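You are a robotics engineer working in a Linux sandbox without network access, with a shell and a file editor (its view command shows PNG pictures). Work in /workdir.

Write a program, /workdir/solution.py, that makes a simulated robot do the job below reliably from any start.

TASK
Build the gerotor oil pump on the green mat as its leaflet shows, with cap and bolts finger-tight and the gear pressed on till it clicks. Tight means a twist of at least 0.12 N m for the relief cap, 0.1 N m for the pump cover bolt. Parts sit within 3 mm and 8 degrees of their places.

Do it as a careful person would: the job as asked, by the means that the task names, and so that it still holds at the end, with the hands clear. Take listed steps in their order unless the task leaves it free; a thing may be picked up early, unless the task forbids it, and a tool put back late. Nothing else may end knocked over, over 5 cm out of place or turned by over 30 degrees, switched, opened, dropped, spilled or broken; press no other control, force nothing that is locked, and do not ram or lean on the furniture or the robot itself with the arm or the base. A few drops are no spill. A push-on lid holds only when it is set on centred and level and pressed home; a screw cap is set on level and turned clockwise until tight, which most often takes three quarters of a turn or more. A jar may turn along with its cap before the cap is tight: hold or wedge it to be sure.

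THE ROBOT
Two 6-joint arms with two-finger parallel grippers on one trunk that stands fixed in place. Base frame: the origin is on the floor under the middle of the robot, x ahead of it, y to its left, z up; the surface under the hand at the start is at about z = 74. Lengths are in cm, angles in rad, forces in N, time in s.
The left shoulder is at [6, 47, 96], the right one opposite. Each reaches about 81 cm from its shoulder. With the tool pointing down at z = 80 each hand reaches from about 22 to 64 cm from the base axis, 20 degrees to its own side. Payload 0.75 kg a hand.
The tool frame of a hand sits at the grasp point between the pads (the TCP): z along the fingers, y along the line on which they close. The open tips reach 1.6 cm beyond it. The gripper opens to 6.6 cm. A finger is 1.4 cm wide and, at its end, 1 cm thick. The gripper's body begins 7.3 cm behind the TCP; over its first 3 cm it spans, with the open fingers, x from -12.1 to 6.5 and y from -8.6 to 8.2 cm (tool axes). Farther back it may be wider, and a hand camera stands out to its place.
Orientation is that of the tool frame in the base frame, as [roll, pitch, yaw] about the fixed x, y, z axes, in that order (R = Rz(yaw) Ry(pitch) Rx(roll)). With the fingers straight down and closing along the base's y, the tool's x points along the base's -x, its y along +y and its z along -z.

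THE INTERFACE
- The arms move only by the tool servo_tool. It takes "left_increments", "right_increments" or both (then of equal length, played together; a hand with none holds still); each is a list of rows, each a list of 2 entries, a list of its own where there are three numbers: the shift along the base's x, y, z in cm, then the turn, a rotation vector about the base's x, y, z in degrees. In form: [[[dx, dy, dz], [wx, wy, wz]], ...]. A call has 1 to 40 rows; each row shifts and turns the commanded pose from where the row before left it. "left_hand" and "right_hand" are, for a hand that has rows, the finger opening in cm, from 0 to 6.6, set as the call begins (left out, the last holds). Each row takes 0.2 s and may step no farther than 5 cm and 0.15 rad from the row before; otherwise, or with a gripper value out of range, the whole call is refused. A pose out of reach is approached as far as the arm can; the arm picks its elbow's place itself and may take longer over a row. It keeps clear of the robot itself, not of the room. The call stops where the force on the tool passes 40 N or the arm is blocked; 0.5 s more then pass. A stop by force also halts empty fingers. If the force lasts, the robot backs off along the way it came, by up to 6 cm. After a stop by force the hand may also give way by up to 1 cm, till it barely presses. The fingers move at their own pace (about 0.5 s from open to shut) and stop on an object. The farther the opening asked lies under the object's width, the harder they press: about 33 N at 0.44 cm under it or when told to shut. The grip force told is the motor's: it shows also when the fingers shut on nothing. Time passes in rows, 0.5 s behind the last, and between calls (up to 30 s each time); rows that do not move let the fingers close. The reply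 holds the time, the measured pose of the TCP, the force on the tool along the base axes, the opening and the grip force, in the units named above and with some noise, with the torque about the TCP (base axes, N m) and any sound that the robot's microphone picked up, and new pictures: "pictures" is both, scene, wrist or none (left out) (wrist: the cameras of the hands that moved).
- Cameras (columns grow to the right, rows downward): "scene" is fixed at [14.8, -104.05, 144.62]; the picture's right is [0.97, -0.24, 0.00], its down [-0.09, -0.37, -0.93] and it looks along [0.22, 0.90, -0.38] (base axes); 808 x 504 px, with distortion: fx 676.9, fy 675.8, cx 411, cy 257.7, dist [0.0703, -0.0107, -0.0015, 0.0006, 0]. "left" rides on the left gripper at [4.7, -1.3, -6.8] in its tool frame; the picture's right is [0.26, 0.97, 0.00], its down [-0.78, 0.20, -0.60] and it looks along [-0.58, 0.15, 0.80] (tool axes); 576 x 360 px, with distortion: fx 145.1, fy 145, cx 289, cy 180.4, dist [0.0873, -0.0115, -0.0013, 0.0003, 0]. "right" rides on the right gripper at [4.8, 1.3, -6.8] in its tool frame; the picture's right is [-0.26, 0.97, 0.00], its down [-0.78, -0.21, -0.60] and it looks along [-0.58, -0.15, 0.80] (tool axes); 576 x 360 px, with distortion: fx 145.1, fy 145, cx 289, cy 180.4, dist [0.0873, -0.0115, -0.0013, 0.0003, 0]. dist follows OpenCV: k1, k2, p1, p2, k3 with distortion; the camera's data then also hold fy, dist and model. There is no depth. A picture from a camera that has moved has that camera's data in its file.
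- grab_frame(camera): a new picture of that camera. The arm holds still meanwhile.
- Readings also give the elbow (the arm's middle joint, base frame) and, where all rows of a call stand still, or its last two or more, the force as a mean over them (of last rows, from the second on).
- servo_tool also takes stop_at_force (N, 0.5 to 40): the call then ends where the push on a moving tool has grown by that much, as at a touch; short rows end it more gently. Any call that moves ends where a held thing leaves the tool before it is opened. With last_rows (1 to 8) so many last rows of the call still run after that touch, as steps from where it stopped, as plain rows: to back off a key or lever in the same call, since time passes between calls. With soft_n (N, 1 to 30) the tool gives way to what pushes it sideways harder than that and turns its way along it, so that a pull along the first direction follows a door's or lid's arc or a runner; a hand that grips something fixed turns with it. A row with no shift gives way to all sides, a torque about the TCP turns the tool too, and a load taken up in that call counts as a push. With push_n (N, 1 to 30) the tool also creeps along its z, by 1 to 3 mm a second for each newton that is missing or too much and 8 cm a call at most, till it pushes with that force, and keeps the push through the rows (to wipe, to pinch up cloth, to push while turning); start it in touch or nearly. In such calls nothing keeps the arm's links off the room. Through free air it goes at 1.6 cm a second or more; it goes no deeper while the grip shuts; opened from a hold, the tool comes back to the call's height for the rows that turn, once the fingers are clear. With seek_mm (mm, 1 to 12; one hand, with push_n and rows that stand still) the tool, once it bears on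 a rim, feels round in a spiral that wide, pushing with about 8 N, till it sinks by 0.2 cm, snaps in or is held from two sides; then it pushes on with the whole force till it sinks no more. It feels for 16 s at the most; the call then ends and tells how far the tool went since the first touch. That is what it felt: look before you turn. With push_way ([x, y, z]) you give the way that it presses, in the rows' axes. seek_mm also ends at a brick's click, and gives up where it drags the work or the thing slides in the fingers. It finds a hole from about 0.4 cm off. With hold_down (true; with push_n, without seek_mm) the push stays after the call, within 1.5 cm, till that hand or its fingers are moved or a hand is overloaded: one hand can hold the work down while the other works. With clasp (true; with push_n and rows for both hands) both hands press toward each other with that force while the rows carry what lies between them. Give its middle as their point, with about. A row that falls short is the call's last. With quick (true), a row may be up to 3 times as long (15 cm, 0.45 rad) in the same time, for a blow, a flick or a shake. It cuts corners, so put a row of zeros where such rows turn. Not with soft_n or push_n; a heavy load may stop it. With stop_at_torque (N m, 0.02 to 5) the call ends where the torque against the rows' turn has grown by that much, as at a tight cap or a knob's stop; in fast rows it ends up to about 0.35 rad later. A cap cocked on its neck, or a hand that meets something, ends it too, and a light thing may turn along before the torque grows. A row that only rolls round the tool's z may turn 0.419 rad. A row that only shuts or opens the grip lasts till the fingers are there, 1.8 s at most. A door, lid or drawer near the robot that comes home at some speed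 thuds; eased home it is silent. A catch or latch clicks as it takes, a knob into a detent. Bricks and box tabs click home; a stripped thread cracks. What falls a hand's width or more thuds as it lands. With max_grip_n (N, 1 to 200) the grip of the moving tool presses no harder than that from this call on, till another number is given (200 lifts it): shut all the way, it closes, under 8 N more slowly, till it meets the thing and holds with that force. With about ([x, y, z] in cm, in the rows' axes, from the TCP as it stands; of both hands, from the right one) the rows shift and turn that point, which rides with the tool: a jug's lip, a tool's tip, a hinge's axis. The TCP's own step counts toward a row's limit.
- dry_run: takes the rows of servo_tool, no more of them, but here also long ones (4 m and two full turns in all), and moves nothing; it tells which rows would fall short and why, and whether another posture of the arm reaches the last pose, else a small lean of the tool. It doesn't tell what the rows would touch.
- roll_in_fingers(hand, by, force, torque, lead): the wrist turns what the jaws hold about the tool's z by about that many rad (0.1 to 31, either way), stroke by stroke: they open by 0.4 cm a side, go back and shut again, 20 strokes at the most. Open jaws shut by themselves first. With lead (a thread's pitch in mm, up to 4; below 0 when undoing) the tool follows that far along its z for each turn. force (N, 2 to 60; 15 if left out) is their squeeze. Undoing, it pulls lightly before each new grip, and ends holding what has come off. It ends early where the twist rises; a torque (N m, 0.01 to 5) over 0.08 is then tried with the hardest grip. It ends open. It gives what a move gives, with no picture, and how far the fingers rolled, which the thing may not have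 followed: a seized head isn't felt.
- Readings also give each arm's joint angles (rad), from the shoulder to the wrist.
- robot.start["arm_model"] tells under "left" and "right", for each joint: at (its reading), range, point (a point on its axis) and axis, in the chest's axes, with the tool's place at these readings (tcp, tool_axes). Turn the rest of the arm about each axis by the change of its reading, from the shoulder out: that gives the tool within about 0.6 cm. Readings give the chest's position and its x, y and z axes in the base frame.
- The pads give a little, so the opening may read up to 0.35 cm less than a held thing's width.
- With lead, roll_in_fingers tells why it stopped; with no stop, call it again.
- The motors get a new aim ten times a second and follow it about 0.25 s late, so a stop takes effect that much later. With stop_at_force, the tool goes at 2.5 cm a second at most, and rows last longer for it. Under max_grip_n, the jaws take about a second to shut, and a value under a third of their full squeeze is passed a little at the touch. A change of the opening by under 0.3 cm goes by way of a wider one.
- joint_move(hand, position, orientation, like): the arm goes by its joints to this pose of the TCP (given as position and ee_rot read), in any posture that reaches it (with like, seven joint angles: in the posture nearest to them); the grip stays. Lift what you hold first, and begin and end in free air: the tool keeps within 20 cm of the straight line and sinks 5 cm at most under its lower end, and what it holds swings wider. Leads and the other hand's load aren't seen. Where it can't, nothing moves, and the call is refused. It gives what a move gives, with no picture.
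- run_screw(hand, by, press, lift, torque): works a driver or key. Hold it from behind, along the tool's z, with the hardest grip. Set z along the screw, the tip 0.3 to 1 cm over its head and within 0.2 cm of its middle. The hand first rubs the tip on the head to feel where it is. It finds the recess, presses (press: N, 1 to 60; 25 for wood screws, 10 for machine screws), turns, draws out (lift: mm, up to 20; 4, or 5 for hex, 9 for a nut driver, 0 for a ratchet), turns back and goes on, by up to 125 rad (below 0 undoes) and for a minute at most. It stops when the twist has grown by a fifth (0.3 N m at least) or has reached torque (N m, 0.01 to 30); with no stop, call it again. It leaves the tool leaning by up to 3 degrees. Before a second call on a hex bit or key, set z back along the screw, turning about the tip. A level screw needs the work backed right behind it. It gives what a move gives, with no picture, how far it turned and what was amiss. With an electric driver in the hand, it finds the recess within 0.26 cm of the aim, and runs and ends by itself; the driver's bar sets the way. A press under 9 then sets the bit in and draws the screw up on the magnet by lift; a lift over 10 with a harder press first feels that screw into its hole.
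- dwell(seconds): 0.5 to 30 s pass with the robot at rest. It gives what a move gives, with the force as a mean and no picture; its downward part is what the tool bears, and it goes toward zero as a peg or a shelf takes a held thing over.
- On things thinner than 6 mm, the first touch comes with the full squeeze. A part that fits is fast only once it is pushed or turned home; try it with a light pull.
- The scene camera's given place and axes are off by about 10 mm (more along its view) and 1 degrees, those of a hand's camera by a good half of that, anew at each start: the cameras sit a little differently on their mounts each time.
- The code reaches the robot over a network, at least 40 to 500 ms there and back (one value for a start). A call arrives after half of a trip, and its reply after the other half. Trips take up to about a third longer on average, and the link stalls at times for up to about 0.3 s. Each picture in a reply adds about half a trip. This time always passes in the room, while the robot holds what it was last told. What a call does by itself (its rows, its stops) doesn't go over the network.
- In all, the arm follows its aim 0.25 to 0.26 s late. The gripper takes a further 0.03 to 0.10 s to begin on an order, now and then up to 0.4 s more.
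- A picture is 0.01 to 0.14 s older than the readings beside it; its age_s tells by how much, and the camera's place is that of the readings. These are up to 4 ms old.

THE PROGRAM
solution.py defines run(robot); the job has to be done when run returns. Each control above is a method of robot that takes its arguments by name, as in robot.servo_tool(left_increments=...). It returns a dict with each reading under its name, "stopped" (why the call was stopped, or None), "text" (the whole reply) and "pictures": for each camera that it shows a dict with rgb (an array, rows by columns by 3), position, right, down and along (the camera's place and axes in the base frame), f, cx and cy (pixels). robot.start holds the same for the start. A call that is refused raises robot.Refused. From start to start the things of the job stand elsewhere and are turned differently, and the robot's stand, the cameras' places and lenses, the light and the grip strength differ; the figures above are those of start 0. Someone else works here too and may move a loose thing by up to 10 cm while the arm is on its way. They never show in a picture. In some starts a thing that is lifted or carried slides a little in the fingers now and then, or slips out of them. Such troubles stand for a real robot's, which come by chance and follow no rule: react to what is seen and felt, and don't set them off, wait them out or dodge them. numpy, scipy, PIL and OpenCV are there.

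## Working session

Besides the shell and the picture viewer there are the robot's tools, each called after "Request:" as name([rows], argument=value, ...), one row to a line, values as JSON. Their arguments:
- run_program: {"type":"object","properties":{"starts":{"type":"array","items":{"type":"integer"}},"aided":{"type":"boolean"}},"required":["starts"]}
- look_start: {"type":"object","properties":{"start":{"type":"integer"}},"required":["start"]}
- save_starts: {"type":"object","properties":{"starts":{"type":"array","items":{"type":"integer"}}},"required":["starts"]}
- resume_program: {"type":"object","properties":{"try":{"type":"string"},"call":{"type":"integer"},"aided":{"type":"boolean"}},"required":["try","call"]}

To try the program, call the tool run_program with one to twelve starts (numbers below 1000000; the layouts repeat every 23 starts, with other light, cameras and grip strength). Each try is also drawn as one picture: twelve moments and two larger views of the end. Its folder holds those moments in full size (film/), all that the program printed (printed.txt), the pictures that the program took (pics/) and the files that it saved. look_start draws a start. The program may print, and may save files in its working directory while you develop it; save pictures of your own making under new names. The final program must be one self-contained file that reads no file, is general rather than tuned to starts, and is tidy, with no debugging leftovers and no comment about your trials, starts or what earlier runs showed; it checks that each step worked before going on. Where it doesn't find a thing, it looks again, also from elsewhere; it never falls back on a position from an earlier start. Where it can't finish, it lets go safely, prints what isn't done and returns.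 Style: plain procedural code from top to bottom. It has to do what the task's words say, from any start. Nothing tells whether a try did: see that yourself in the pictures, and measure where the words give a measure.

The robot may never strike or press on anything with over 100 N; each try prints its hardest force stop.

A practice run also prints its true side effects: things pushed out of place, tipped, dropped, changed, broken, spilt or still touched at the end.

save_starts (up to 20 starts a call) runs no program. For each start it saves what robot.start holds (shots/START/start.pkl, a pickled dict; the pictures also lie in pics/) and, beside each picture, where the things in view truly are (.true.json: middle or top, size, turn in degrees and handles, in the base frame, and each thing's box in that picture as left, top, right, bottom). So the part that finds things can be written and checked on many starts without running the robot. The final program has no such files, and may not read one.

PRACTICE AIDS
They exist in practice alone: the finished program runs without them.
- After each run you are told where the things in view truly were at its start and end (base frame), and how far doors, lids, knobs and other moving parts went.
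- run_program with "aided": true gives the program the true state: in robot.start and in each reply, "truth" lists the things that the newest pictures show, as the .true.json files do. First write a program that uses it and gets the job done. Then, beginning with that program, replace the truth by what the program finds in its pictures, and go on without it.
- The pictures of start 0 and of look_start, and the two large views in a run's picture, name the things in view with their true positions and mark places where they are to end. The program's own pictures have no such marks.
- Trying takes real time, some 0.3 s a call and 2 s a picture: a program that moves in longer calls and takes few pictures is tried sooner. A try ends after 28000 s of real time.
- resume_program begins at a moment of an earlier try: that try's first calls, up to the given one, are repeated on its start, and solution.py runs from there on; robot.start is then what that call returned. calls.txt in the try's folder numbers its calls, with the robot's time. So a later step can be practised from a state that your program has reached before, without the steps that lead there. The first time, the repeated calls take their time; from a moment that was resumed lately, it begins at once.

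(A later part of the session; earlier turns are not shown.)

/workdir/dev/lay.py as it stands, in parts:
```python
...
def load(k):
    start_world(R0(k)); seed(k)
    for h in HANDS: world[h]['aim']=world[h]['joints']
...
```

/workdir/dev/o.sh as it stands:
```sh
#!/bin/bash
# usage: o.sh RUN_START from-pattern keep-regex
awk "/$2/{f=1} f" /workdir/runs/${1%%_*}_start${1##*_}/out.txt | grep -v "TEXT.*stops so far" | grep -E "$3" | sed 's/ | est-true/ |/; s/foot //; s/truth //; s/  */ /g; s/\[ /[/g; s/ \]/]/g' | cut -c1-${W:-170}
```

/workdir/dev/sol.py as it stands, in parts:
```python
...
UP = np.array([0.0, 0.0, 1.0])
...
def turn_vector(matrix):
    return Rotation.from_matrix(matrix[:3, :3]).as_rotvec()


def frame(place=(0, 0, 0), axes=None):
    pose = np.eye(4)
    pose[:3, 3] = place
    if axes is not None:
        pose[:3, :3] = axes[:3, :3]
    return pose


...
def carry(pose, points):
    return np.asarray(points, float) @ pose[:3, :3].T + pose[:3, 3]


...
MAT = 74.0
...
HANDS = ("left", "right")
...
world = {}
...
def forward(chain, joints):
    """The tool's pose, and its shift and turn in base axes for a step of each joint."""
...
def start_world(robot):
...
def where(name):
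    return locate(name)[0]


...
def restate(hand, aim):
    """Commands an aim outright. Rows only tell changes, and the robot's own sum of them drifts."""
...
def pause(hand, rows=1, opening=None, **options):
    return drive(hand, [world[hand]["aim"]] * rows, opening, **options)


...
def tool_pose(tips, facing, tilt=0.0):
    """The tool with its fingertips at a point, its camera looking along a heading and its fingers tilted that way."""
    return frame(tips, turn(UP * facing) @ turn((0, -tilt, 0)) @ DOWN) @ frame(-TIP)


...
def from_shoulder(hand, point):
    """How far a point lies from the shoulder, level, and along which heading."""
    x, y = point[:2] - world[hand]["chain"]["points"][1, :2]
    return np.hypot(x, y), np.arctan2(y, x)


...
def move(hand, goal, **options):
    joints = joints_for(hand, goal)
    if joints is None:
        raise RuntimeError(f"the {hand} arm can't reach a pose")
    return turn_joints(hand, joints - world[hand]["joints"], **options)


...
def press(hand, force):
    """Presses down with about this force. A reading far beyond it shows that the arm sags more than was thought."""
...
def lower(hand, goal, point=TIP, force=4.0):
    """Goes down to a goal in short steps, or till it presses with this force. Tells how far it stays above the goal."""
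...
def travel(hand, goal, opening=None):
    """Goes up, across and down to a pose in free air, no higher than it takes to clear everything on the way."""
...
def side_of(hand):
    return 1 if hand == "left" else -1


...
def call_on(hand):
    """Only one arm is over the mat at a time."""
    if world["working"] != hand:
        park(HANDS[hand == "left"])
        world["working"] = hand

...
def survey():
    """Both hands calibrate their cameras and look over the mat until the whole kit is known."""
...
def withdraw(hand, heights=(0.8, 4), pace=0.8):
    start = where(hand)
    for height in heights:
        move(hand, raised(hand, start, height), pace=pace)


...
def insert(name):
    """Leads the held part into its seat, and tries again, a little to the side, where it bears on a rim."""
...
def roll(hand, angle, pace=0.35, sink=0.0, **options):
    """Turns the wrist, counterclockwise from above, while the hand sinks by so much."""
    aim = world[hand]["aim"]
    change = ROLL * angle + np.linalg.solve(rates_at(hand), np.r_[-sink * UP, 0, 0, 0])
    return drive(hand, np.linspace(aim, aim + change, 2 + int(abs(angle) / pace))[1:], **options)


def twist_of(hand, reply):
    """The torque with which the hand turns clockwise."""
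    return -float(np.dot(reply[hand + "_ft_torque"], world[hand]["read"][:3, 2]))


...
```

```bash
cd /workdir/dev; cat > st_tw.py <<'EOF'
import re,glob,sys,numpy as np
for f in sorted(sum([glob.glob(f'/workdir/runs/{r}*/out.txt') for r in sys.argv[1:]],[])):
    name=None; base=[]; cur=None; stop=False
    for l in open(f):
        if l.startswith('# screw_in'): name=l[11:].split('@')[0].strip(); base=[]
        m=re.search(r'(stroke|creep).* tw (\S+) lag (\S+) w (\S+)',l)
        if m and m[1]=='stroke': base.append((float(m[2]),float(m[3]),stop)); stop=False
        if 'STOP' in l: stop=True
        if l.startswith('# tighten'): cur=[]
        if m and m[1]=='creep': cur.append([float(x) for x in m.groups()[1:]])
        if l.startswith('   tight'):
            c=np.array(cur); b=base[-1]
            print(f[15:27].replace('_start','_').split('/')[0],name[:6].ljust(6),l.split()[1][0],'base %4.0f'%(100*np.median([x[0] for x in base[:-1]] or [0])),'stop' if b[2] else 'end ','%3.0f/%2.0f'%(100*b[0],b[1]),'|',' '.join('%.0f/%.0f'%(100*a,g-b[1]) for a,g,w in c[:11]),'dw %.2f'%(c[-1,2]-c[0,2]))
EOF
python3 st_tw.py 025 026 | cut -c1-170
```

```text
25_557 cap    F base    3 end   13/12 | 8/-3 11/-3 8/-3 8/-3 9/-2 9/0 5/0 6/0 dw 0.00
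25_557 cap    F base    5 end   13/ 1 | 13/-3 11/4 13/3 13/4 10/3 8/4 8/6 12/2 dw 0.00
25_557 cap    T base    5 stop  -1/-8 | 21/11 24/18 24/20 27/18 26/20 30/22 dw 0.04
25_557 bolt 1 T base    3 stop  -1/-9 | 17/19 19/21 22/20 28/19 28/21 28/23 32/20 dw 0.00
25_557 bolt 2 T base    6 stop   2/16 | 12/2 22/9 20/12 22/16 28/15 26/17 28/19 34/22 dw 0.00
25_576 cap    T base    7 end   16/86 | 19/-7 19/-4 24/1 20/-4 24/2 15/-3 28/6 20/-4 27/8 23/2 20/5 dw 0.02
25_576 bolt 1 T base    5 stop  -1/ 8 | 20/21 23/16 31/23 34/27 dw 0.01
25_576 bolt 2 T base    3 stop  -6/14 | 16/10 25/14 28/22 29/14 28/20 dw 0.00
25_600 cap    F base    8 end   12/11 | 10/1 9/-1 7/1 9/-2 8/-2 9/0 9/0 9/-2 dw 0.00
25_600 cap    T base   10 stop   2/ 4 | 19/13 18/16 26/16 24/18 26/15 26/21 26/17 28/18 22/19 26/19 27/17 dw -0.05
25_600 bolt 1 F base    6 end   12/15 | 8/-4 9/-4 9/-1 14/-2 9/-1 10/-1 10/4 12/-1 dw 0.00
25_600 bolt 1 T base    7 end   17/ 6 | 13/1 18/1 12/3 20/6 26/8 24/8 24/9 24/7 30/9 30/13 dw 0.01
25_600 bolt 2 F base   10 end   13/ 7 | 5/-8 4/-9 4/-8 7/-6 5/-9 3/-8 4/-11 5/-11 dw -0.01
25_600 bolt 2 F base   10 end   14/ 6 | 9/-3 8/-6 4/-3 5/-5 9/-3 9/-3 5/-6 4/-9 dw 0.00
25_600 bolt 2 T base   10 stop   7/ 7 | 15/4 18/12 27/15 25/14 30/11 28/19 dw 0.00
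25_625 cap    F base    0 end   16/15 | 10/-11 15/-2 17/-7 17/-5 15/-8 14/-10 17/-7 18/-5 16/-3 20/-2 9/-8 dw 0.00
25_625 cap    F base   16 end   17/15 | 18/-7 18/-2 16/-6 19/-3 18/-1 17/-4 18/-2 8/-12 17/-8 15/-11 8/-12 dw 0.00
25_625 cap    F base   17 end   20/16 | 10/-6 12/-9 14/-1 13/-3 12/-5 10/-5 12/-10 12/-7 dw 0.00
25_625 cap    F base   17 end   14/16 | 20/-6 22/-3 19/-9 16/-10 18/-8 13/-5 19/-6 12/-8 17/-5 16/-6 17/-5 dw 0.04
25_625 cap    T base   16 stop  -5/ 5 | 26/17 26/9 28/11 26/9 30/12 dw -0.06
25_625 bolt 1 T base    3 stop   1/21 | 20/13 25/13 28/13 32/15 26/15 dw 0.03
25_625 bolt 2 F base    0 end   12/ 9 | 9/-9 6/-10 7/-10 13/-9 10/-7 9/-8 9/-9 12/-11 dw 0.00
25_625 bolt 2 F base    9 end   13/13 | 20/1 19/0 20/-3 17/-4 19/0 20/-2 18/-3 19/-1 19/-5 16/-1 21/3 dw 0.00
25_625 bolt 2 F base   11 end   16/17 | 19/1 16/0 9/-13 23/-4 11/-12 16/-1 18/-5 21/-4 21/0 21/-1 18/-1 dw 0.00
25_625 bolt 2 T base    9 stop   2/ 6 | 16/9 22/17 26/9 25/15 27/14 30/11 dw 0.05
26_552 cap    F base   10 end   14/ 5 | 3/-3 4/1 3/0 3/-5 7/1 7/-2 2/1 5/-1 dw 0.00
26_552 cap    T base   10 stop   2/ 6 | 17/14 22/12 19/12 25/17 23/16 27/18 23/18 28/14 23/14 39/27 dw 0.04
26_552 bolt 1 T base    6 stop   2/ 6 | 19/9 19/13 23/12 18/13 28/16 32/21 30/15 dw 0.00
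26_552 bolt 2 T base    3 stop   4/ 7 | 11/6 12/9 16/8 14/10 21/11 21/13 30/22 31/23 26/17 dw 0.01
26_652 cap    T base   -5 stop  -8/-2 | 12/23 36/36 25/28 34/32 25/26 dw 0.00
26_652 bolt 1 F base   -8 stop  -6/ 7 | 10/17 15/21 12/28 22/26 20/26 24/25 22/26 23/26 20/26 24/32 19/27 dw 0.17
26_652 bolt 1 F base   -8 stop  -4/ 7 | -3/8 -4/8 1/10 1/8 1/8 -8/0 -7/8 -7/7 dw 0.00
26_676 cap    F base    0 end   13/ 6 | 15/-1 19/-6 17/-1 17/3 15/-1 22/-4 18/-4 15/2 19/-2 15/-3 11/-11 dw 0.00
26_676 cap    F base   13 end   13/-0 | 19/8 7/-1 12/3 19/2 5/-5 16/8 17/5 13/-1 dw 0.00
26_676 cap    F base   13 end   13/ 7 | 16/1 14/-2 14/-3 17/-3 16/1 14/-1 14/-1 12/-3 15/-1 10/-3 dw 0.00
26_676 cap    F base   13 end   16/20 | 17/-5 17/-2 21/-2 11/-4 13/1 11/-1 18/-7 8/-12 dw 0.00
26_676 cap    F base   13 end   16/23 | 13/-6 14/-7 21/-4 18/-6 18/-8 12/-8 18/-9 16/-7 17/-9 11/-9 14/-12 dw 0.00
26_676 cap    T base   13 stop  -2/18 | 21/8 17/10 12/7 14/2 17/1 29/17 32/13 29/11 22/17 dw 0.00
26_676 bolt 1 F base   10 end   13/ 1 | 15/0 8/-5 10/-6 8/-6 12/-9 9/-8 6/-6 6/-8 dw 0.00
26_676 bolt 1 T base    9 stop   0/ 7 | 24/11 23/11 24/11 35/5 33/9 dw 0.01
26_676 bolt 2 F base    0 end   12/ 4 | 12/2 17/10 10/1 15/4 8/2 10/6 14/0 10/5 dw 0.00
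26_676 bolt 2 F base   11 end   14/ 7 | 7/-6 12/-2 7/-2 9/-6 14/-8 13/-6 13/-4 14/-4 dw 0.00
26_676 bolt 2 F base    9 end   13/ 8 | 9/-10 12/-2 9/-8 8/-6 9/-10 11/-5 10/-5 10/-5 dw 0.00
26_676 bolt 2 F base   11 end   13/ 6 | 5/-7 10/-3 13/-1 10/-1 9/0 2/-3 14/4 11/3 dw 0.00
26_676 bolt 2 T base   12 stop  16/ 1 | 22/10 28/14 28/13 26/13 33/16 dw 0.00
26_701 cap    F base    0 end   16/12 | 17/5 9/1 19/1 13/-3 14/-1 14/-3 15/2 18/5 14/-7 19/4 8/-1 dw 0.00
26_701 cap    F base   16 end   15/15 | 15/-7 16/-8 18/-7 19/0 12/-2 14/-5 15/-5 16/-2 16/-3 15/-3 13/-9 dw 0.00
26_701 cap    F base   13 end   19/ 6 | 18/-4 16/-3 12/-3 19/-3 12/-4 14/-2 16/0 14/-1 12/-5 dw 0.00
26_701 cap    T base   15 stop   9/ 9 | 29/18 37/21 40/22 51/37 dw 0.01
26_701 bolt 1 F base    4 end   13/ 2 | 12/-4 12/-7 16/-4 17/1 12/1 4/-1 15/0 15/8 dw 0.00
26_701 bolt 1 F base    9 end   16/ 5 | 8/-11 19/5 12/-5 13/4 7/-6 12/-1 13/4 15/3 dw 0.00
26_701 bolt 1 F base    9 end   14/ 4 | 13/0 11/-2 14/-3 16/-4 12/0 17/1 15/-1 13/-1 13/0 13/-2 13/0 dw 0.00
26_701 bolt 1 T base   10 end   22/ 8 | 24/-6 28/0 28/-4 35/8 dw 0.00
26_701 bolt 2 F base    9 end   15/11 | 11/-6 16/-7 15/-8 14/-2 17/-4 10/-3 14/-2 12/-3 dw 0.00
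26_701 bolt 2 F base   10 end   14/11 | 16/5 13/0 14/7 17/5 10/-2 16/2 19/1 16/3 13/-1 9/0 16/5 dw 0.00
26_701 bolt 2 F base   12 end   15/ 9 | 16/-1 14/-2 15/0 11/-2 19/3 14/1 12/1 11/2 dw 0.00
26_701 bolt 2 F base   14 end   17/ 4 | 11/0 11/-1 12/2 11/-1 14/0 14/2 10/0 16/-1 dw 0.00
26_701 bolt 2 F base   14 end   14/11 | 12/-11 12/1 9/-4 16/-11 12/-5 12/-7 17/4 17/0 19/0 16/2 18/1 dw 0.00
26_701 bolt 2 F base   14 end   14/ 9 | 12/-2 13/2 8/-1 10/4 10/1 17/6 10/-8 13/1 dw 0.00
26_701 bolt 2 T base   14 stop   4/-4 | 30/14 35/18 39/16 38/19 dw 0.00
26_727 cap    T base    0 end   14/20 | 11/0 18/7 19/5 14/1 12/1 13/1 14/-3 21/5 30/9 15/1 19/0 dw 0.20
26_727 bolt 1 T base   -3 stop   0/-8 | 19/19 14/18 19/17 25/23 26/27 26/27 26/23 26/25 25/25 26/26 25/24 dw 0.14
26_727 bolt 2 T base   -2 stop   1/ 6 | 19/19 20/18 26/21 27/19 29/23 26/19 dw -0.03
26_751 cap    T base    4 stop   3/10 | 28/23 38/23 37/28 52/36 dw 0.00
26_751 bolt 1 T base    6 stop   1/ 2 | 17/13 26/21 30/18 36/30 42/28 dw 0.01
26_751 bolt 2 F base    9 end   12/ 4 | 6/-4 7/-9 6/-2 5/-11 4/-2 8/-6 14/2 12/1 dw 0.00
26_751 bolt 2 T base    9 stop   3/20 | 8/3 9/4 13/5 15/11 13/10 26/13 14/13 22/14 17/12 28/9 23/14 dw 0.01
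26_776 cap    T base   -1 stop  -5/-2 | 14/7 22/13 20/6 17/13 37/20 38/19 dw 0.02
26_776 cap    T base   -2 stop  -4/ 6 | 20/10 26/15 18/17 39/21 33/19 dw 0.04
26_776 bolt 1 T base    3 stop   1/ 1 | 18/14 26/27 24/28 28/25 27/21 29/28 dw 0.00
26_776 bolt 2 T base    2 stop  -2/ 1 | 21/14 22/16 24/20 28/23 27/21 26/26 28/28 dw -0.01
26_849 cap    T base    1 stop  -1/ 2 | 24/26 33/24 48/32 49/36 dw 0.01
26_849 bolt 1 T base    1 stop  -2/11 | 17/10 18/10 18/11 26/14 26/18 29/17 30/18 dw 0.01
26_849 bolt 2 T base   -3 stop  -0/-6 | 29/26 32/27 34/31 32/33 dw 0.00
26_873 cap    T base    4 stop  -4/ 7 | 15/11 20/14 20/14 18/17 19/16 19/13 19/18 25/20 23/12 25/16 42/31 dw -0.01
26_873 bolt 1 T base    5 stop   0/-0 | 7/8 13/11 15/14 11/13 13/15 17/11 18/18 32/27 21/19 19/22 28/18 dw 0.13
26_873 bolt 2 T base    3 stop  -1/ 7 | 18/17 26/18 27/21 30/24 35/22 dw 0.01
```

```bash
cd /workdir/dev; grep -n "moves" drv.py | head; sed -n '/class Spy/,/^def end/p' drv.py | head -50
```

```text
30:            D.setdefault('moves',[]).append((D['calls'],r.get('time'),{x:v for x,v in k.items() if 'incre' not in x},{h:(np.copy(world[h]['aim']),world[h]['joints'].copy(),world[h]['sag'].copy(),world[h]['band'].copy(),r.get(h+'_force'),r.get(h+'_gripper_width'),r.get(h+'_gripper_force')) for h in HANDS}))
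72:    flush(); dump_snaps(); pickle.dump(D.get('moves',[]),open('moves.pkl','wb')); print('calls',D['calls'],'pics',D['n'],'real',round(time.time()-D['t0']),'cpu',round(time.process_time()),'sim',D.get('last',{}).get('time'))
class Spy:
    def __init__(s,r): s.r=r; s.start=r.start; s.Refused=r.Refused
    def __getattr__(s,control):
        def f(**k):
            flush(); r=getattr(s.r,control)(**k); D['calls']+=1; D['last']=r; note_truth(r)
            D.setdefault('moves',[]).append((D['calls'],r.get('time'),{x:v for x,v in k.items() if 'incre' not in x},{h:(np.copy(world[h]['aim']),world[h]['joints'].copy(),world[h]['sag'].copy(),world[h]['band'].copy(),r.get(h+'_force'),r.get(h+'_gripper_width'),r.get(h+'_gripper_force')) for h in HANDS}))
            if r.get('stopped'): print('   STOP',D['calls'],r['stopped'][:110])
            t=[l for l in r['text'].split('\n') if not l.startswith(('left_','right_','chest','time','stopped','stops so far','left joints allow','right joints allow')) and 'picture' not in l and 'truth' not in l[:8] and l.strip()]
            if t: print('   TEXT',D['calls'],' | '.join(t)[:160])
            return r
        return f
_match=sol.match
def match(view,name,farthest=45):
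    f=_match(view,name,farthest); view.setdefault('log',[]).append(f"{name}:{f['score']:.2f}/{f['count']:.0f}/{f.get('strain',0):.0f}"); return f
sol.match=match
_hv=sol.hand_view
def hand_view(hand,picture):
    flush(); reply=D.get('last',{})
    v=_hv(hand,picture); D['view']=v; v['n']=D['n']; D['n']+=1; v['call']=D['calls']
    D['snap']=D.get('snap',[]); D['snap'].append({'hand':hand,'picture':picture,'world':snap(),'call':D['calls'],'truth':reply.get('truth')})
    return v
sol.hand_view=hand_view
def snap(): return {k:(x if k=='walls' else copy.deepcopy(x)) for k,x in world.items() if k!='robot'}
def flush():
    v=D.pop('view',None)
    if v is None: return
    print(f"  pic {v['n']} call {v['call']} {v['hand']}",' '.join(x for x in v.get('log',[])[-14:] if not x.endswith(':0.00/0/0') and (not D.get('only') or x.split(':')[0] in D['only'])))
    D['snap'][-1]['after']=snap()
_tr=sol.take_readings
def take_readings(r):
    flush(); _tr(r)
sol.take_readings=take_readings
def dump_snaps():
    S=D.get('snap',[])
    for s in S:
        p=dict(s['picture']); p['rgb']=cv2.imencode('.png',np.asarray(p['rgb']))[1]; s['picture']=p
    for i in range(0,len(S),40): pickle.dump(S[i:i+40],open(f'snap{i//40:02d}.pkl','wb'))
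def load_snaps(run):
    import glob,os
    d=glob.glob(f'/workdir/runs/*{run}')[-1]
    if os.path.exists(d+'/snap.pkl'): return pickle.load(open(d+'/snap.pkl','rb'))
    S=[s for f in sorted(glob.glob(d+'/snap*.pkl')) for s in pickle.load(open(f,'rb'))]
    for s in S: s['picture']['rgb']=cv2.imdecode(s['picture']['rgb'],1)
    return S
def begin(robot):
    sys.stdout=open('out.txt','w',buffering=1); D['t0']=time.time()
def end():
```

```bash
cd /workdir/dev; cat > st_fr.py <<'EOF'
import sys,pickle,glob,numpy as np
for f in sorted(sum([glob.glob(f'/workdir/runs/{r}*/moves.pkl') for r in sys.argv[1:]],[])):
    M=pickle.load(open(f,'rb'))
    for h in ('left','right'):
        G={k:[] for k in ('cw','ccw','back','cap','bolt')}
        for m,n in zip(M,M[1:]):
            a0,j0=m[3][h][:2]; a,j=n[3][h][:2]; w=m[3][h][5]
            if a0.ndim==0 or a.ndim==0: continue
            d=a[5]-a0[5]; lag=1000*(j-a)[5]
            if 'stop_at_torque' in m[2] and d<-4: G['cap' if w>1.8 else 'bolt'].append(lag)
            elif d>3.5: G['back'].append(lag)
            elif abs(d)>.4 and 'stop_at_torque' not in m[2] and m[3][h][6]<3: G['cw' if d<0 else 'ccw'].append(lag)
        if G['cap']: print(f[15:27].replace('_start','_').split('/')[0],h[0],' '.join('%s %5.1f±%.1f'%(k,np.median(v),np.std(v)) for k,v in G.items() if v),'| cap',np.round(G['cap'][:8]).astype(int),'bolt',np.round(G['bolt'][:9]).astype(int),'grip %.0f'%max(m[3][h][6] for m in M))
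EOF
python3 st_fr.py 025 026 | cut -c1-220
```

```text
25_557 r cw   7.8±3.0 ccw -10.0±7.9 back  -9.2±4.3 cap  13.3±2.5 bolt   6.1±5.8 | cap [10 13 16 13  9] bolt [11  8 10  3 13  8 16 15 15] grip 22
25_576 r cw   5.4±383.4 ccw -14.7±357.4 back -10.6±8.1 cap   2.0±515.4 bolt   0.8±5.2 | cap [   11     4     0 -1128  -975   123] bolt [ 2 -3  1  1  8 -1 13 10  3] grip 34
25_600 l cw   4.2±5.2 ccw -11.6±5.2 back -11.9±4.7 cap   9.1±2.3 bolt   7.9±4.2 | cap [ 9 10  7  7 14] bolt [ 1  3  8  2  8  9  8 10  8] grip 33
25_625 r cw   5.8±2.4 ccw -14.1±5.8 back -16.4±3.8 cap  11.5±4.7 bolt  -8.0±11.7 | cap [17 14 10  3 11] bolt [ 13   6  -9 -15  -9  -9 -13 -22 -30] grip 34
26_552 l cw   9.3±4.6 ccw  -9.5±3.8 back -13.3±3.2 cap   7.0±1.9 bolt   5.7±3.3 | cap [5 3 8 8 7] bolt [13  7  1 10  9  2  4 10  7] grip 34
26_652 l cw   6.6±4.2 ccw  -6.9±4.8 back  -8.2±3.5 cap   9.4±6.1 bolt   7.0±2.9 | cap [10 18  9  8  7 24] bolt [ 4  6 10  9 12  4  7  8  3] grip 34
26_676 r cw   7.9±5.6 ccw  -8.0±7.2 back -10.1±10.0 cap  -1.4±5.1 bolt   5.9±4.6 | cap [ 8 -7 -4 -1 -1] bolt [15 14  8  6  7 10 -1 10  5] grip 34
26_701 r cw   8.2±4.3 ccw  -7.9±6.2 back  -9.8±4.3 cap   5.1±2.1 bolt   8.9±5.4 | cap [ 6 10  5  4  4] bolt [ 1  0  0  1  1  7  9 12 14] grip 30
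26_727 l cw   7.0±3.6 ccw  -6.4±3.9 back  -8.8±2.8 cap  11.0±4.5 bolt   7.0±3.7 | cap [ 9 12 10 12  5 20] bolt [12  6 10 12  2  6  8 13 13] grip 21
26_751 l cw   4.1±5.5 ccw -13.4±9.1 back -12.7±3.5 cap   1.3±5.0 bolt   6.7±9.1 | cap [10  1  5  1 -5 -3] bolt [14 12 13 17 13 17  3 10  7] grip 34
26_776 r cw   5.5±2.4 ccw  -8.8±4.7 back  -8.6±4.2 cap  13.4±1.1 bolt   8.5±3.0 | cap [15 12 13 13 15] bolt [ 7 12 11 13  6  8  8  9  6] grip 24
26_849 l cw   9.5±2.7 ccw  -7.7±4.1 back  -9.9±4.5 cap   7.5±2.9 bolt   6.6±3.3 | cap [ 7  2  8 10  4 10] bolt [ 3  6  5 11 14  6  9  8  7] grip 34
26_873 r cw   7.2±2.5 ccw  -7.1±5.5 back -12.7±4.9 cap   0.7±2.6 bolt   7.8±3.5 | cap [ 6  2 -1  1 -2  0] bolt [9 8 8 2 7 8 6 5 7] grip 25
```

```bash
cd /workdir; cat > dev/probe_tw.py <<'EOF'
from drv import *
def go(robot):
    start_world(robot)
    for h in HANDS:
        restate(h, world[h]['joints'])
    for h in HANDS:
        call_on(h); s=side_of(h); p=np.array([48,20*s,MAT+14.])
        move(h,tool_pose(p,from_shoulder(h,p)[1]),opening=3)
        ch=world[h]['chain']; T=ch['tool']; d=T[:3,3]-ch['points'][5]
        if h=='left': print('axis off',np.cross(d,ch['axes'][5]).round(2),np.cross(T[:3,2],ch['axes'][5]).round(3))
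        restate(h,world[h]['aim']); roll(h,2.6-world[h]['aim'][5])
        def rd(r): return '%.0f/%.0f'%(100*twist_of(h,r),1000*(world[h]['joints']-world[h]['aim'])[5])
        print(h,'cw  ',*[rd(roll(h,-.52,.105)) for _ in range(8)],'creep',*[rd(roll(h,-.03,.02)) for _ in range(6)])
        print(h,'ccw ',*[rd(roll(h,.52,.105)) for _ in range(8)],'creep',*[rd(roll(h,.03,.02)) for _ in range(4)])
EOF
cp solution.py /tmp/wrapper.py; cat > solution.py <<'EOF'
import sys; sys.path.insert(0,'/workdir/dev')
import probe_tw as T
def run(robot): T.go(robot)
EOF
W=170 dev/o.sh 025_576 "screw_in cap" "hold|stroke|tight|STOP|TEXT|note|seated|cap \[" | head -40
```

```text
 hold True z 3.74 tip [45.93 -23.24 78.78] Fz 0.2 p 0.0 tw 0.006 lag -4 w 2.13
 cap [46.0, -23.1, 78.8] yaw 10.0 tilt 0 [77.8, 79.7] | [-0.14 -0. -0.09] yaw 179.1 lean 0.1 
 stroke tip [45.84 -23.09 78.6] Fz 17.9 p 10.3 tw 0.102 lag 8 w 2.13
 hold True z 3.66 tip [45.98 -23.28 78.73] Fz 0.1 p 0.0 tw -0.021 lag -0 w 2.13
 cap [45.9, -23.1, 78.7] yaw 129.0 tilt 0 [77.8, 79.7] | [-0.14 -0.12 -0.06] yaw 119.5 lean 0.1 
 stroke tip [45.8 -22.93 78.52] Fz 15.6 p 9.8 tw 0.039 lag 5 w 2.13
 hold True z 3.58 tip [45.87 -23.26 78.49] Fz -0.6 p 0.0 tw -0.016 lag -2 w 2.13
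 cap [45.9, -23.1, 78.6] yaw -111.0 tilt 0 [77.6, 79.5] | [-0.15 -0.07 -0.05] yaw -1.6 lean 0.1 
 stroke tip [45.69 -23.08 78.33] Fz 14.4 p 10.5 tw 0.074 lag 7 w 2.12
 TEXT 522 right hand out of reach, approached as far as the arm can: row 11 (row 11: joint 6 at its end (1 is at the shoulder); short by 0.2 cm and 0.052 rad)
 hold True z 3.49 tip [45.35 -23.86 78.81] Fz 0.3 p 0.2 tw 0.026 lag 9 w 2.13
 cap [45.4, -23.2, 78.6] yaw -52.0 tilt 1 [77.6, 79.6] | [0.17 0.01 -0.13] yaw -61.0 lean 0.1 
 stroke tip [45.51 -23.18 78.32] Fz 6.5 p 7.5 tw 0.071 lag 36 w 2.12
 TEXT 533 right hand out of reach, approached as far as the arm can: row 1 (row 1: joint 6 at its end (1 is at the shoulder); short by 0.2 cm and 0.087 rad)
 hold True z 3.35 tip [44.9 -24.37 77.88] Fz -0.1 p 0.0 tw 0.005 lag -21 w 2.14
 cap [44.9, -23.5, 78.4] yaw 67.0 tilt 0 [77.4, 79.3] | [0.1 -0.12 -0.08] yaw 121.7 lean 0.0 
 stroke tip [45.34 -23.6 77.74] Fz 12.5 p 10.4 tw 0.071 lag 59 w 2.13
 TEXT 546 right hand out of reach, approached as far as the arm can: row 3 (row 3: joint 6 at its end (1 is at the shoulder); short by 0.2 cm and 0.087 rad)
 hold True z 3.21 tip [44.96 -24.11 78.23] Fz 1.7 p 0.0 tw 0.051 lag 4 w 2.12
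 cap [44.9, -23.9, 78.3] yaw -112.0 tilt 0 [77.3, 79.2] | [-0.17 -0.21 -0.12] yaw -60.9 lean 0.0 
 stroke tip [44.59 -23.75 78.06] Fz 14.7 p 11.1 tw 0.156 lag 86 w 2.13
# tighten right @554
 tight True
 seated True [0. 5.83 3.15] lean 0 yaw 147
 cap [44.5, -23.9, 78.2] yaw -16.0 tilt 0 [77.2, 79.1] | [-0.06 -0.11 -0.07] yaw -119.4 lean 0.1 
 cap [44.5, -23.9, 78.2] yaw -16.0 tilt 0 [77.2, 79.1] | [-0.06 -0.11 -0.07] yaw -119.4 lean 0.1 
 seated True [0. 0. 2.76] lean 0 yaw -0
 seated True [-4.9 0. 4.12] lean 0 yaw 99
 hold True z 4.13 tip [51.89 -27.21 78.86] Fz 0.1 p 0.0 tw 0.029 lag 2 w 1.18
 stroke tip [51.58 -26.51 78.71] Fz 11.8 p 10.4 tw -0.018 lag 5 w 1.18
 hold True z 4.12 tip [51.81 -27.1 78.67] Fz 0.8 p 0.0 tw 0.109 lag 3 w 1.2
 stroke tip [51.69 -26.61 78.52] Fz 14.5 p 10.3 tw 0.059 lag -4 w 1.19
 hold True z 4.07 tip [51.67 -27.32 78.68] Fz -0.2 p 0.0 tw 0.096 lag 1 w 1.17
 stroke tip [51.56 -26.82 78.54] Fz 13.7 p 10.4 tw 0.020 lag 5 w 1.18
 hold True z 3.97 tip [51.72 -27.36 78.61] Fz 0.4 p -0.0 tw 0.116 lag 6 w 1.2
 stroke tip [51.55 -26.77 78.45] Fz 10.8 p 10.3 tw 0.080 lag 4 w 1.21
 hold True z 3.87 tip [51.67 -27.3 78.54] Fz -0.6 p -0.0 tw 0.008 lag 6 w 1.17
 stroke tip [51.53 -26.88 78.38] Fz 9.7 p 10.3 tw 0.040 lag 12 w 1.18
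 hold True z 3.80 tip [51.32 -27.41 78.17] Fz 1.3 p 0.0 tw 0.021 lag 4 w 1.18
 stroke tip [51.28 -27.12 78.04] Fz 15.2 p 10.6 tw 0.056 lag 3 w 1.18
```

Request:
run_program(starts=[701,652], aided=true)

```text
start 701: the program ran to its end; ended at 119 s after 66 calls; force stops 0; side effects: none; picture: runs/027_start701/film.png
truly, at the start (base frame, cm): pump body middle [59.9, -9.9, 76.0], turned 95.0 degrees; outer rotor middle [46.8, -3.9, 74.7], turned 20.0 degrees; inner rotor with shaft middle [37.5, 5.1, 78.2], turned -65.0 degrees; pump cover middle [62.6, 5.6, 75.0], turned -72.0 degrees; brass relief plunger middle [34.8, -25.7, 74.8], turned -115.0 degrees; red relief spring middle [37.5, -14.5, 76.1], turned -90.0 degrees; pump cover bolt middle [37.5, -3.0, 75.8], turned -90.0 degrees; pump cover bolt middle [37.5, -8.5, 75.8], turned -90.0 degrees; relief cap middle [45.4, -18.4, 74.9], turned 153.0 degrees; drive gear middle [50.3, -24.7, 74.9], turned -101.0 degrees; fuel injector middle [42.8, -37.2, 78.3], turned -90.0 degrees; fuel injector middle [42.8, -42.2, 78.3], turned -90.0 degrees; fuel injector middle [42.8, -47.2, 78.3], turned -90.0 degrees; fuel injector middle [42.8, -52.2, 78.3], turned -90.0 degrees; injector grommet middle [36.0, -36.8, 74.7], turned -90.0 degrees; injector grommet middle [36.0, -41.8, 74.7], turned -90.0 degrees
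truly, at the end (base frame, cm): pump body middle [59.9, -9.9, 76.0], turned 95.0 degrees; outer rotor middle [46.8, -3.9, 74.7], turned 20.0 degrees; inner rotor with shaft middle [37.5, 5.1, 78.2], turned -65.0 degrees; pump cover middle [62.6, 5.6, 75.0], turned -72.0 degrees; brass relief plunger middle [34.8, -25.7, 74.8], turned -115.0 degrees; red relief spring middle [37.5, -14.5, 76.1], turned -90.0 degrees; pump cover bolt middle [37.5, -3.0, 75.8], turned -90.0 degrees; pump cover bolt middle [37.5, -8.5, 75.8], turned -90.0 degrees; relief cap middle [45.4, -18.4, 74.9], turned 153.0 degrees; drive gear middle [50.3, -24.7, 74.9], turned -101.0 degrees; fuel injector middle [42.8, -37.2, 78.3], turned -90.0 degrees; injector grommet middle [36.0, -36.8, 74.7], turned -90.0 degrees; fuel injector middle [42.8, -42.2, 78.3], turned -90.0 degrees; injector grommet middle [36.0, -41.8, 74.7], turned -90.0 degrees; fuel injector middle [42.8, -47.2, 78.3], turned -90.0 degrees; injector grommet middle [36.0, -46.8, 74.7], turned -90.0 degrees
axis off [-0.   -0.01 -0.  ] [ 0. -0. -0.]
left cw   5/6 5/6 8/10 5/8 0/1 6/6 -3/3 9/10 creep 4/-1 7/5 3/6 6/7 3/8 2/2
left ccw  -2/-4 -8/-12 -0/-7 -2/-7 2/-7 -1/-8 -5/-10 -0/-5 creep -3/-4 -1/-0 1/-3 -3/-1
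right cw   9/9 5/6 1/9 2/11 5/8 4/9 6/5 4/6 creep 4/5 8/4 -2/2 6/9 5/7 2/4
right ccw  -3/-6 0/-3 -2/-2 -1/-10 -4/-9 1/-7 -1/-4 -1/-7 creep -0/-9 3/-6 -2/-6 -4/-10

start 652: the program ran to its end; ended at 108 s after 66 calls; force stops 0; side effects: none; picture: runs/027_start652/film.png
truly, at the start (base frame, cm): pump body middle [52.1, 0.1, 76.0], turned 99.0 degrees; outer rotor middle [40.0, 15.0, 74.7], turned 13.0 degrees; inner rotor with shaft middle [32.5, 20.1, 78.2], turned -65.0 degrees; pump cover middle [59.8, 19.5, 75.0], turned -82.0 degrees; brass relief plunger middle [47.8, -14.3, 74.8], turned 112.0 degrees; red relief spring middle [32.5, 0.6, 76.1], turned -90.0 degrees; pump cover bolt middle [32.5, 12.1, 75.8], turned -90.0 degrees; pump cover bolt middle [32.5, 6.6, 75.8], turned -90.0 degrees; relief cap middle [46.7, 16.1, 74.9], turned 88.0 degrees; drive gear middle [40.1, 5.9, 74.9], turned -86.0 degrees; fuel injector middle [37.8, -22.2, 78.3], turned -90.0 degrees; injector grommet middle [31.0, -21.7, 74.7], turned -90.0 degrees; fuel injector middle [37.8, -27.2, 78.3], turned -90.0 degrees; injector grommet middle [31.0, -26.7, 74.7], turned -90.0 degrees; fuel injector middle [37.8, -32.2, 78.3], turned -90.0 degrees; injector grommet middle [31.0, -31.7, 74.7], turned -90.0 degrees
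truly, at the end (base frame, cm): pump body middle [52.1, 0.1, 76.0], turned 99.0 degrees; outer rotor middle [40.0, 15.0, 74.7], turned 13.0 degrees; inner rotor with shaft middle [32.5, 20.1, 78.2], turned -65.0 degrees; pump cover middle [59.8, 19.5, 75.0], turned -82.0 degrees; brass relief plunger middle [47.8, -14.3, 74.8], turned 112.0 degrees; red relief spring middle [32.5, 0.6, 76.1], turned -90.0 degrees; pump cover bolt middle [32.5, 12.1, 75.8], turned -90.0 degrees; pump cover bolt middle [32.5, 6.6, 75.8], turned -90.0 degrees; relief cap middle [46.7, 16.1, 74.9], turned 88.0 degrees; drive gear middle [40.1, 5.9, 74.9], turned -86.0 degrees; fuel injector middle [37.8, -22.2, 78.3], turned -90.0 degrees; fuel injector middle [37.8, -27.2, 78.3], turned -90.0 degrees; fuel injector middle [37.8, -32.2, 78.3], turned -90.0 degrees; injector grommet middle [31.0, -21.7, 74.7], turned -90.0 degrees; fuel injector middle [37.8, -37.2, 78.3], turned -90.0 degrees; intake manifold middle [48.2, -39.7, 80.3], turned -90.0 degrees
axis off [ 0.   -0.01 -0.  ] [ 0. -0. -0.]
left cw   0/6 5/1 6/4 3/4 1/4 -1/4 2/10 4/6 creep 3/3 2/1 0/3 2/5 2/1 2/3
left ccw  -4/-5 -5/-11 1/-6 -4/-7 -3/-11 -7/-10 1/-5 -4/-10 creep -3/-6 -4/-8 -4/-6 -4/-10
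right cw   3/15 4/8 4/6 2/8 7/7 0/8 5/7 1/8 creep 6/1 -1/3 1/6 3/-2 -1/4 -1/7
right ccw  -6/-7 -4/-6 -0/-7 2/-2 -3/-3 2/-2 -1/-5 -3/-4 creep 2/-2 -3/-1 -0/-3 1/1
```

```bash
cd /workdir/dev; cp /tmp/wrapper.py ../solution.py; export OMP_NUM_THREADS=1 OPENBLAS_NUM_THREADS=1; grep -n "^TIP" -B1 -A12 ../src/s3_parts.py | cut -c1-170 | head -40; cat > st_ecc.py <<'EOF'
import sys,pickle,glob,re,numpy as np, sol
np.set_printoptions(suppress=True,precision=2,linewidth=220)
for r in sys.argv[1:]:
    d='/workdir/runs/%s_start%s'%tuple(r.split('_')); M=pickle.load(open(d+'/moves.pkl','rb'))
    W=pickle.load(open(d+'/snap02.pkl','rb'))[-1]['world']; h=W['main']; ch=W[h]['chain']
    T=[float(x) for x in re.findall(r'stroke.* tw (\S+)',open(d+'/out.txt').read())]
    print(r,h,'hand offset',W['pose'][h][:3,3],np.degrees(sol.turn_vector(W['pose'][h]))); i=0; out=[]
    for m,n in zip(M,M[1:]):
        if 'stop_at_torque' in m[2]:
            if abs(n[3][h][0][5]-m[3][h][0][5])<.1: continue
            P,Q=(sol.forward(ch,x[3][h][1])[0] for x in (m,n)); dd=(sol.carry(Q,sol.TIP)-sol.carry(P,sol.TIP))
            a=m[3][h][1][5]-n[3][h][1][5]
            if a>4:
                R=P[:3,:3].T@Q[:3,:3]; e=np.linalg.solve(np.eye(2)-R[:2,:2],(P[:3,:3].T@dd)[:2])
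                out.append('%s e(%.2f %.2f) F%.0f tw%.0f'%('c' if m[3][h][5]>1.8 else 'b',*e,np.hypot(*m[3][h][4][:2]),100*T[i]))
            i+=1
    for k in range(0,min(len(out),12),4): print('   ',' | '.join(out[k:k+4]))
EOF
python3 st_ecc.py 026_652 026_701 025_625 026_849 026_676 026_727
```

```text
52-
53:TIP = np.array([0.19, 0.0, 1.67])
54-# Cuts through a finger in the tool's frame: z, x from and to, y from and to (outward from the opening).
55-FINGER = [(1.67, -0.3, 0.67, 0.0, 0.22), (-1.33, -1.36, 1.29, 0.15, 1.48), (-4.2, -2.4, 1.9, 0.2, 4.2)]
56-FINGER_EDGES = [((0.48, 0.0, 1.67), (-0.1, 0.0, 1.67)), ((-0.371, 0.02, 1.46), (-1.567, 0.341, -1.93)),
57-                ((0.716, 0.305, 1.46), (1.166, 1.23, -0.73))]
58-
59-
60-def kind_of(name):
61-    return name.rstrip(" 12")
62-
63-
64-def shape_of(name):
65-    return SHAPES[kind_of(name)]
026_652 left hand offset [ 0.09 -0.03 -0.29] [-0.08  0.4  -0.02]
    c e(-0.26 -0.00) F7 tw-4 | c e(-0.47 -0.00) F3 tw-11 | c e(-0.59 -0.00) F7 tw-6 | c e(-0.25 -0.00) F6 tw-5
    c e(-0.33 0.01) F9 tw-12 | c e(-0.19 0.01) F1 tw5 | b e(-0.26 0.01) F1 tw-12 | b e(-0.15 -0.00) F7 tw-14
    b e(-0.54 -0.00) F3 tw-8 | b e(-0.44 -0.01) F3 tw-8 | b e(-0.38 -0.01) F10 tw-2 | b e(-0.36 0.01) F7 tw-12
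026_701 right hand offset [ 0.15  0.03 -0.32] [-0.08  0.04  0.02]
    c e(-0.21 -0.01) F1 tw16 | c e(0.01 0.02) F2 tw15 | c e(-0.34 0.01) F1 tw11 | c e(-0.31 0.02) F4 tw9
    c e(-0.62 0.10) F4 tw19 | b e(-0.32 0.01) F9 tw4 | b e(0.14 0.09) F8 tw13 | b e(-0.50 0.06) F4 tw9
    b e(-0.22 0.01) F14 tw16 | b e(-0.28 -0.01) F2 tw9 | b e(-0.27 0.01) F6 tw14 | b e(-0.31 0.00) F7 tw11
025_625 right hand offset [ 0.23  0.   -0.2 ] [ 0.01  0.3  -0.  ]
    c e(-0.14 -0.01) F5 tw16 | c e(-0.07 0.01) F4 tw17 | c e(-0.21 0.01) F10 tw20 | c e(-0.30 0.02) F1 tw6
    c e(-0.51 0.01) F3 tw14 | b e(-0.18 -0.00) F1 tw4 | b e(-0.24 0.01) F5 tw5 | b e(-0.18 0.02) F4 tw6
    b e(-0.13 -0.00) F3 tw2 | b e(-0.08 0.01) F2 tw0 | b e(-0.14 0.01) F3 tw3 | b e(-0.08 0.01) F2 tw8
026_849 left hand offset [ 0.18 -0.02 -0.14] [-0.15  0.5   0.01]
    c e(-0.31 0.01) F1 tw0 | c e(-0.38 0.01) F8 tw-7 | c e(-0.33 0.01) F4 tw-0 | c e(-0.39 0.02) F11 tw8
    c e(-0.30 0.03) F10 tw1 | c e(-0.35 0.01) F2 tw6 | b e(-0.35 -0.01) F5 tw-5 | b e(-0.29 -0.01) F3 tw1
    b e(-0.50 -0.01) F12 tw1 | b e(-0.35 0.03) F7 tw-2 | b e(-0.49 0.07) F3 tw4 | b e(-0.29 0.01) F12 tw2
026_676 right hand offset [ 0.16  0.01 -0.14] [ 0.16  0.26 -0.02]
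    c e(-0.10 0.01) F3 tw13 | c e(0.01 0.02) F5 tw13 | c e(-0.25 -0.00) F4 tw13 | c e(0.04 0.04) F7 tw16
    c e(0.01 0.01) F3 tw16 | b e(-0.24 0.01) F7 tw9 | b e(-0.15 0.02) F4 tw11 | b e(-0.02 0.05) F13 tw13
    b e(-0.29 0.02) F2 tw9 | b e(-0.21 -0.01) F3 tw7 | b e(-0.20 0.01) F3 tw9 | b e(-0.32 0.02) F9 tw9
026_727 left hand offset [ 0.15  0.   -0.12] [-0.08  0.42 -0.  ]
    c e(0.03 -0.00) F7 tw-0 | c e(0.04 0.02) F6 tw2 | c e(-0.21 -0.00) F1 tw-4 | c e(-0.05 0.00) F4 tw1
    c e(-0.15 -0.01) F1 tw-8 | c e(0.06 0.11) F5 tw14 | b e(-0.30 0.00) F2 tw-6 | b e(-0.49 0.06) F14 tw-5
    b e(-0.26 0.00) F3 tw-3 | b e(-0.49 0.02) F15 tw-3 | b e(-0.33 0.03) F15 tw-11 | b e(-0.35 0.04) F1 tw-1
```

```bash
cd /workdir; cat > dev/probe_tw.py <<'EOF'
from drv import *
def go(robot):
    start_world(robot); survey()
    h='right' if world['mat'][0][1,3]<-5 else 'left'
    p=np.array([45,-24,MAT] if h=='right' else [52,11,MAT]); call_on(h)
    for turn_ in (0,1.2):
        g=tool_pose(p,from_shoulder(h,p)[1]+turn_)
        travel(h,frame(UP*2)@g,0); lower(h,frame(-UP)@g); restate(h,world[h]['aim'])
        print('true z',where(h)[:3,2].round(3),'read z',world[h]['read'][:3,2].round(3),'err',np.degrees(world[h]['error']).round(1))
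        def rd(t):
            r=pause(h,5); T=np.array(r[h+'_ft_torque'])
            print(t,'F',r[h+'_force'],'T',T,'tw %.0f true-axis %.0f'%(100*twist_of(h,r),-100*T@where(h)[:3,2]),'lag',(1000*(world[h]['joints']-world[h]['aim'])).round().astype(int))
        for f in (0,7,14,20,0):
            press(h,f); rd(f)
        press(h,14)
        for a in (-.1,-.1,.1):
            roll(h,a,.02); rd(a)
        press(h,0); withdraw(h)
EOF
cat > solution.py <<'EOF'
import sys; sys.path.insert(0,'/workdir/dev')
import probe_tw as T
def run(robot): T.go(robot)
EOF
```

```text
(no output)
```

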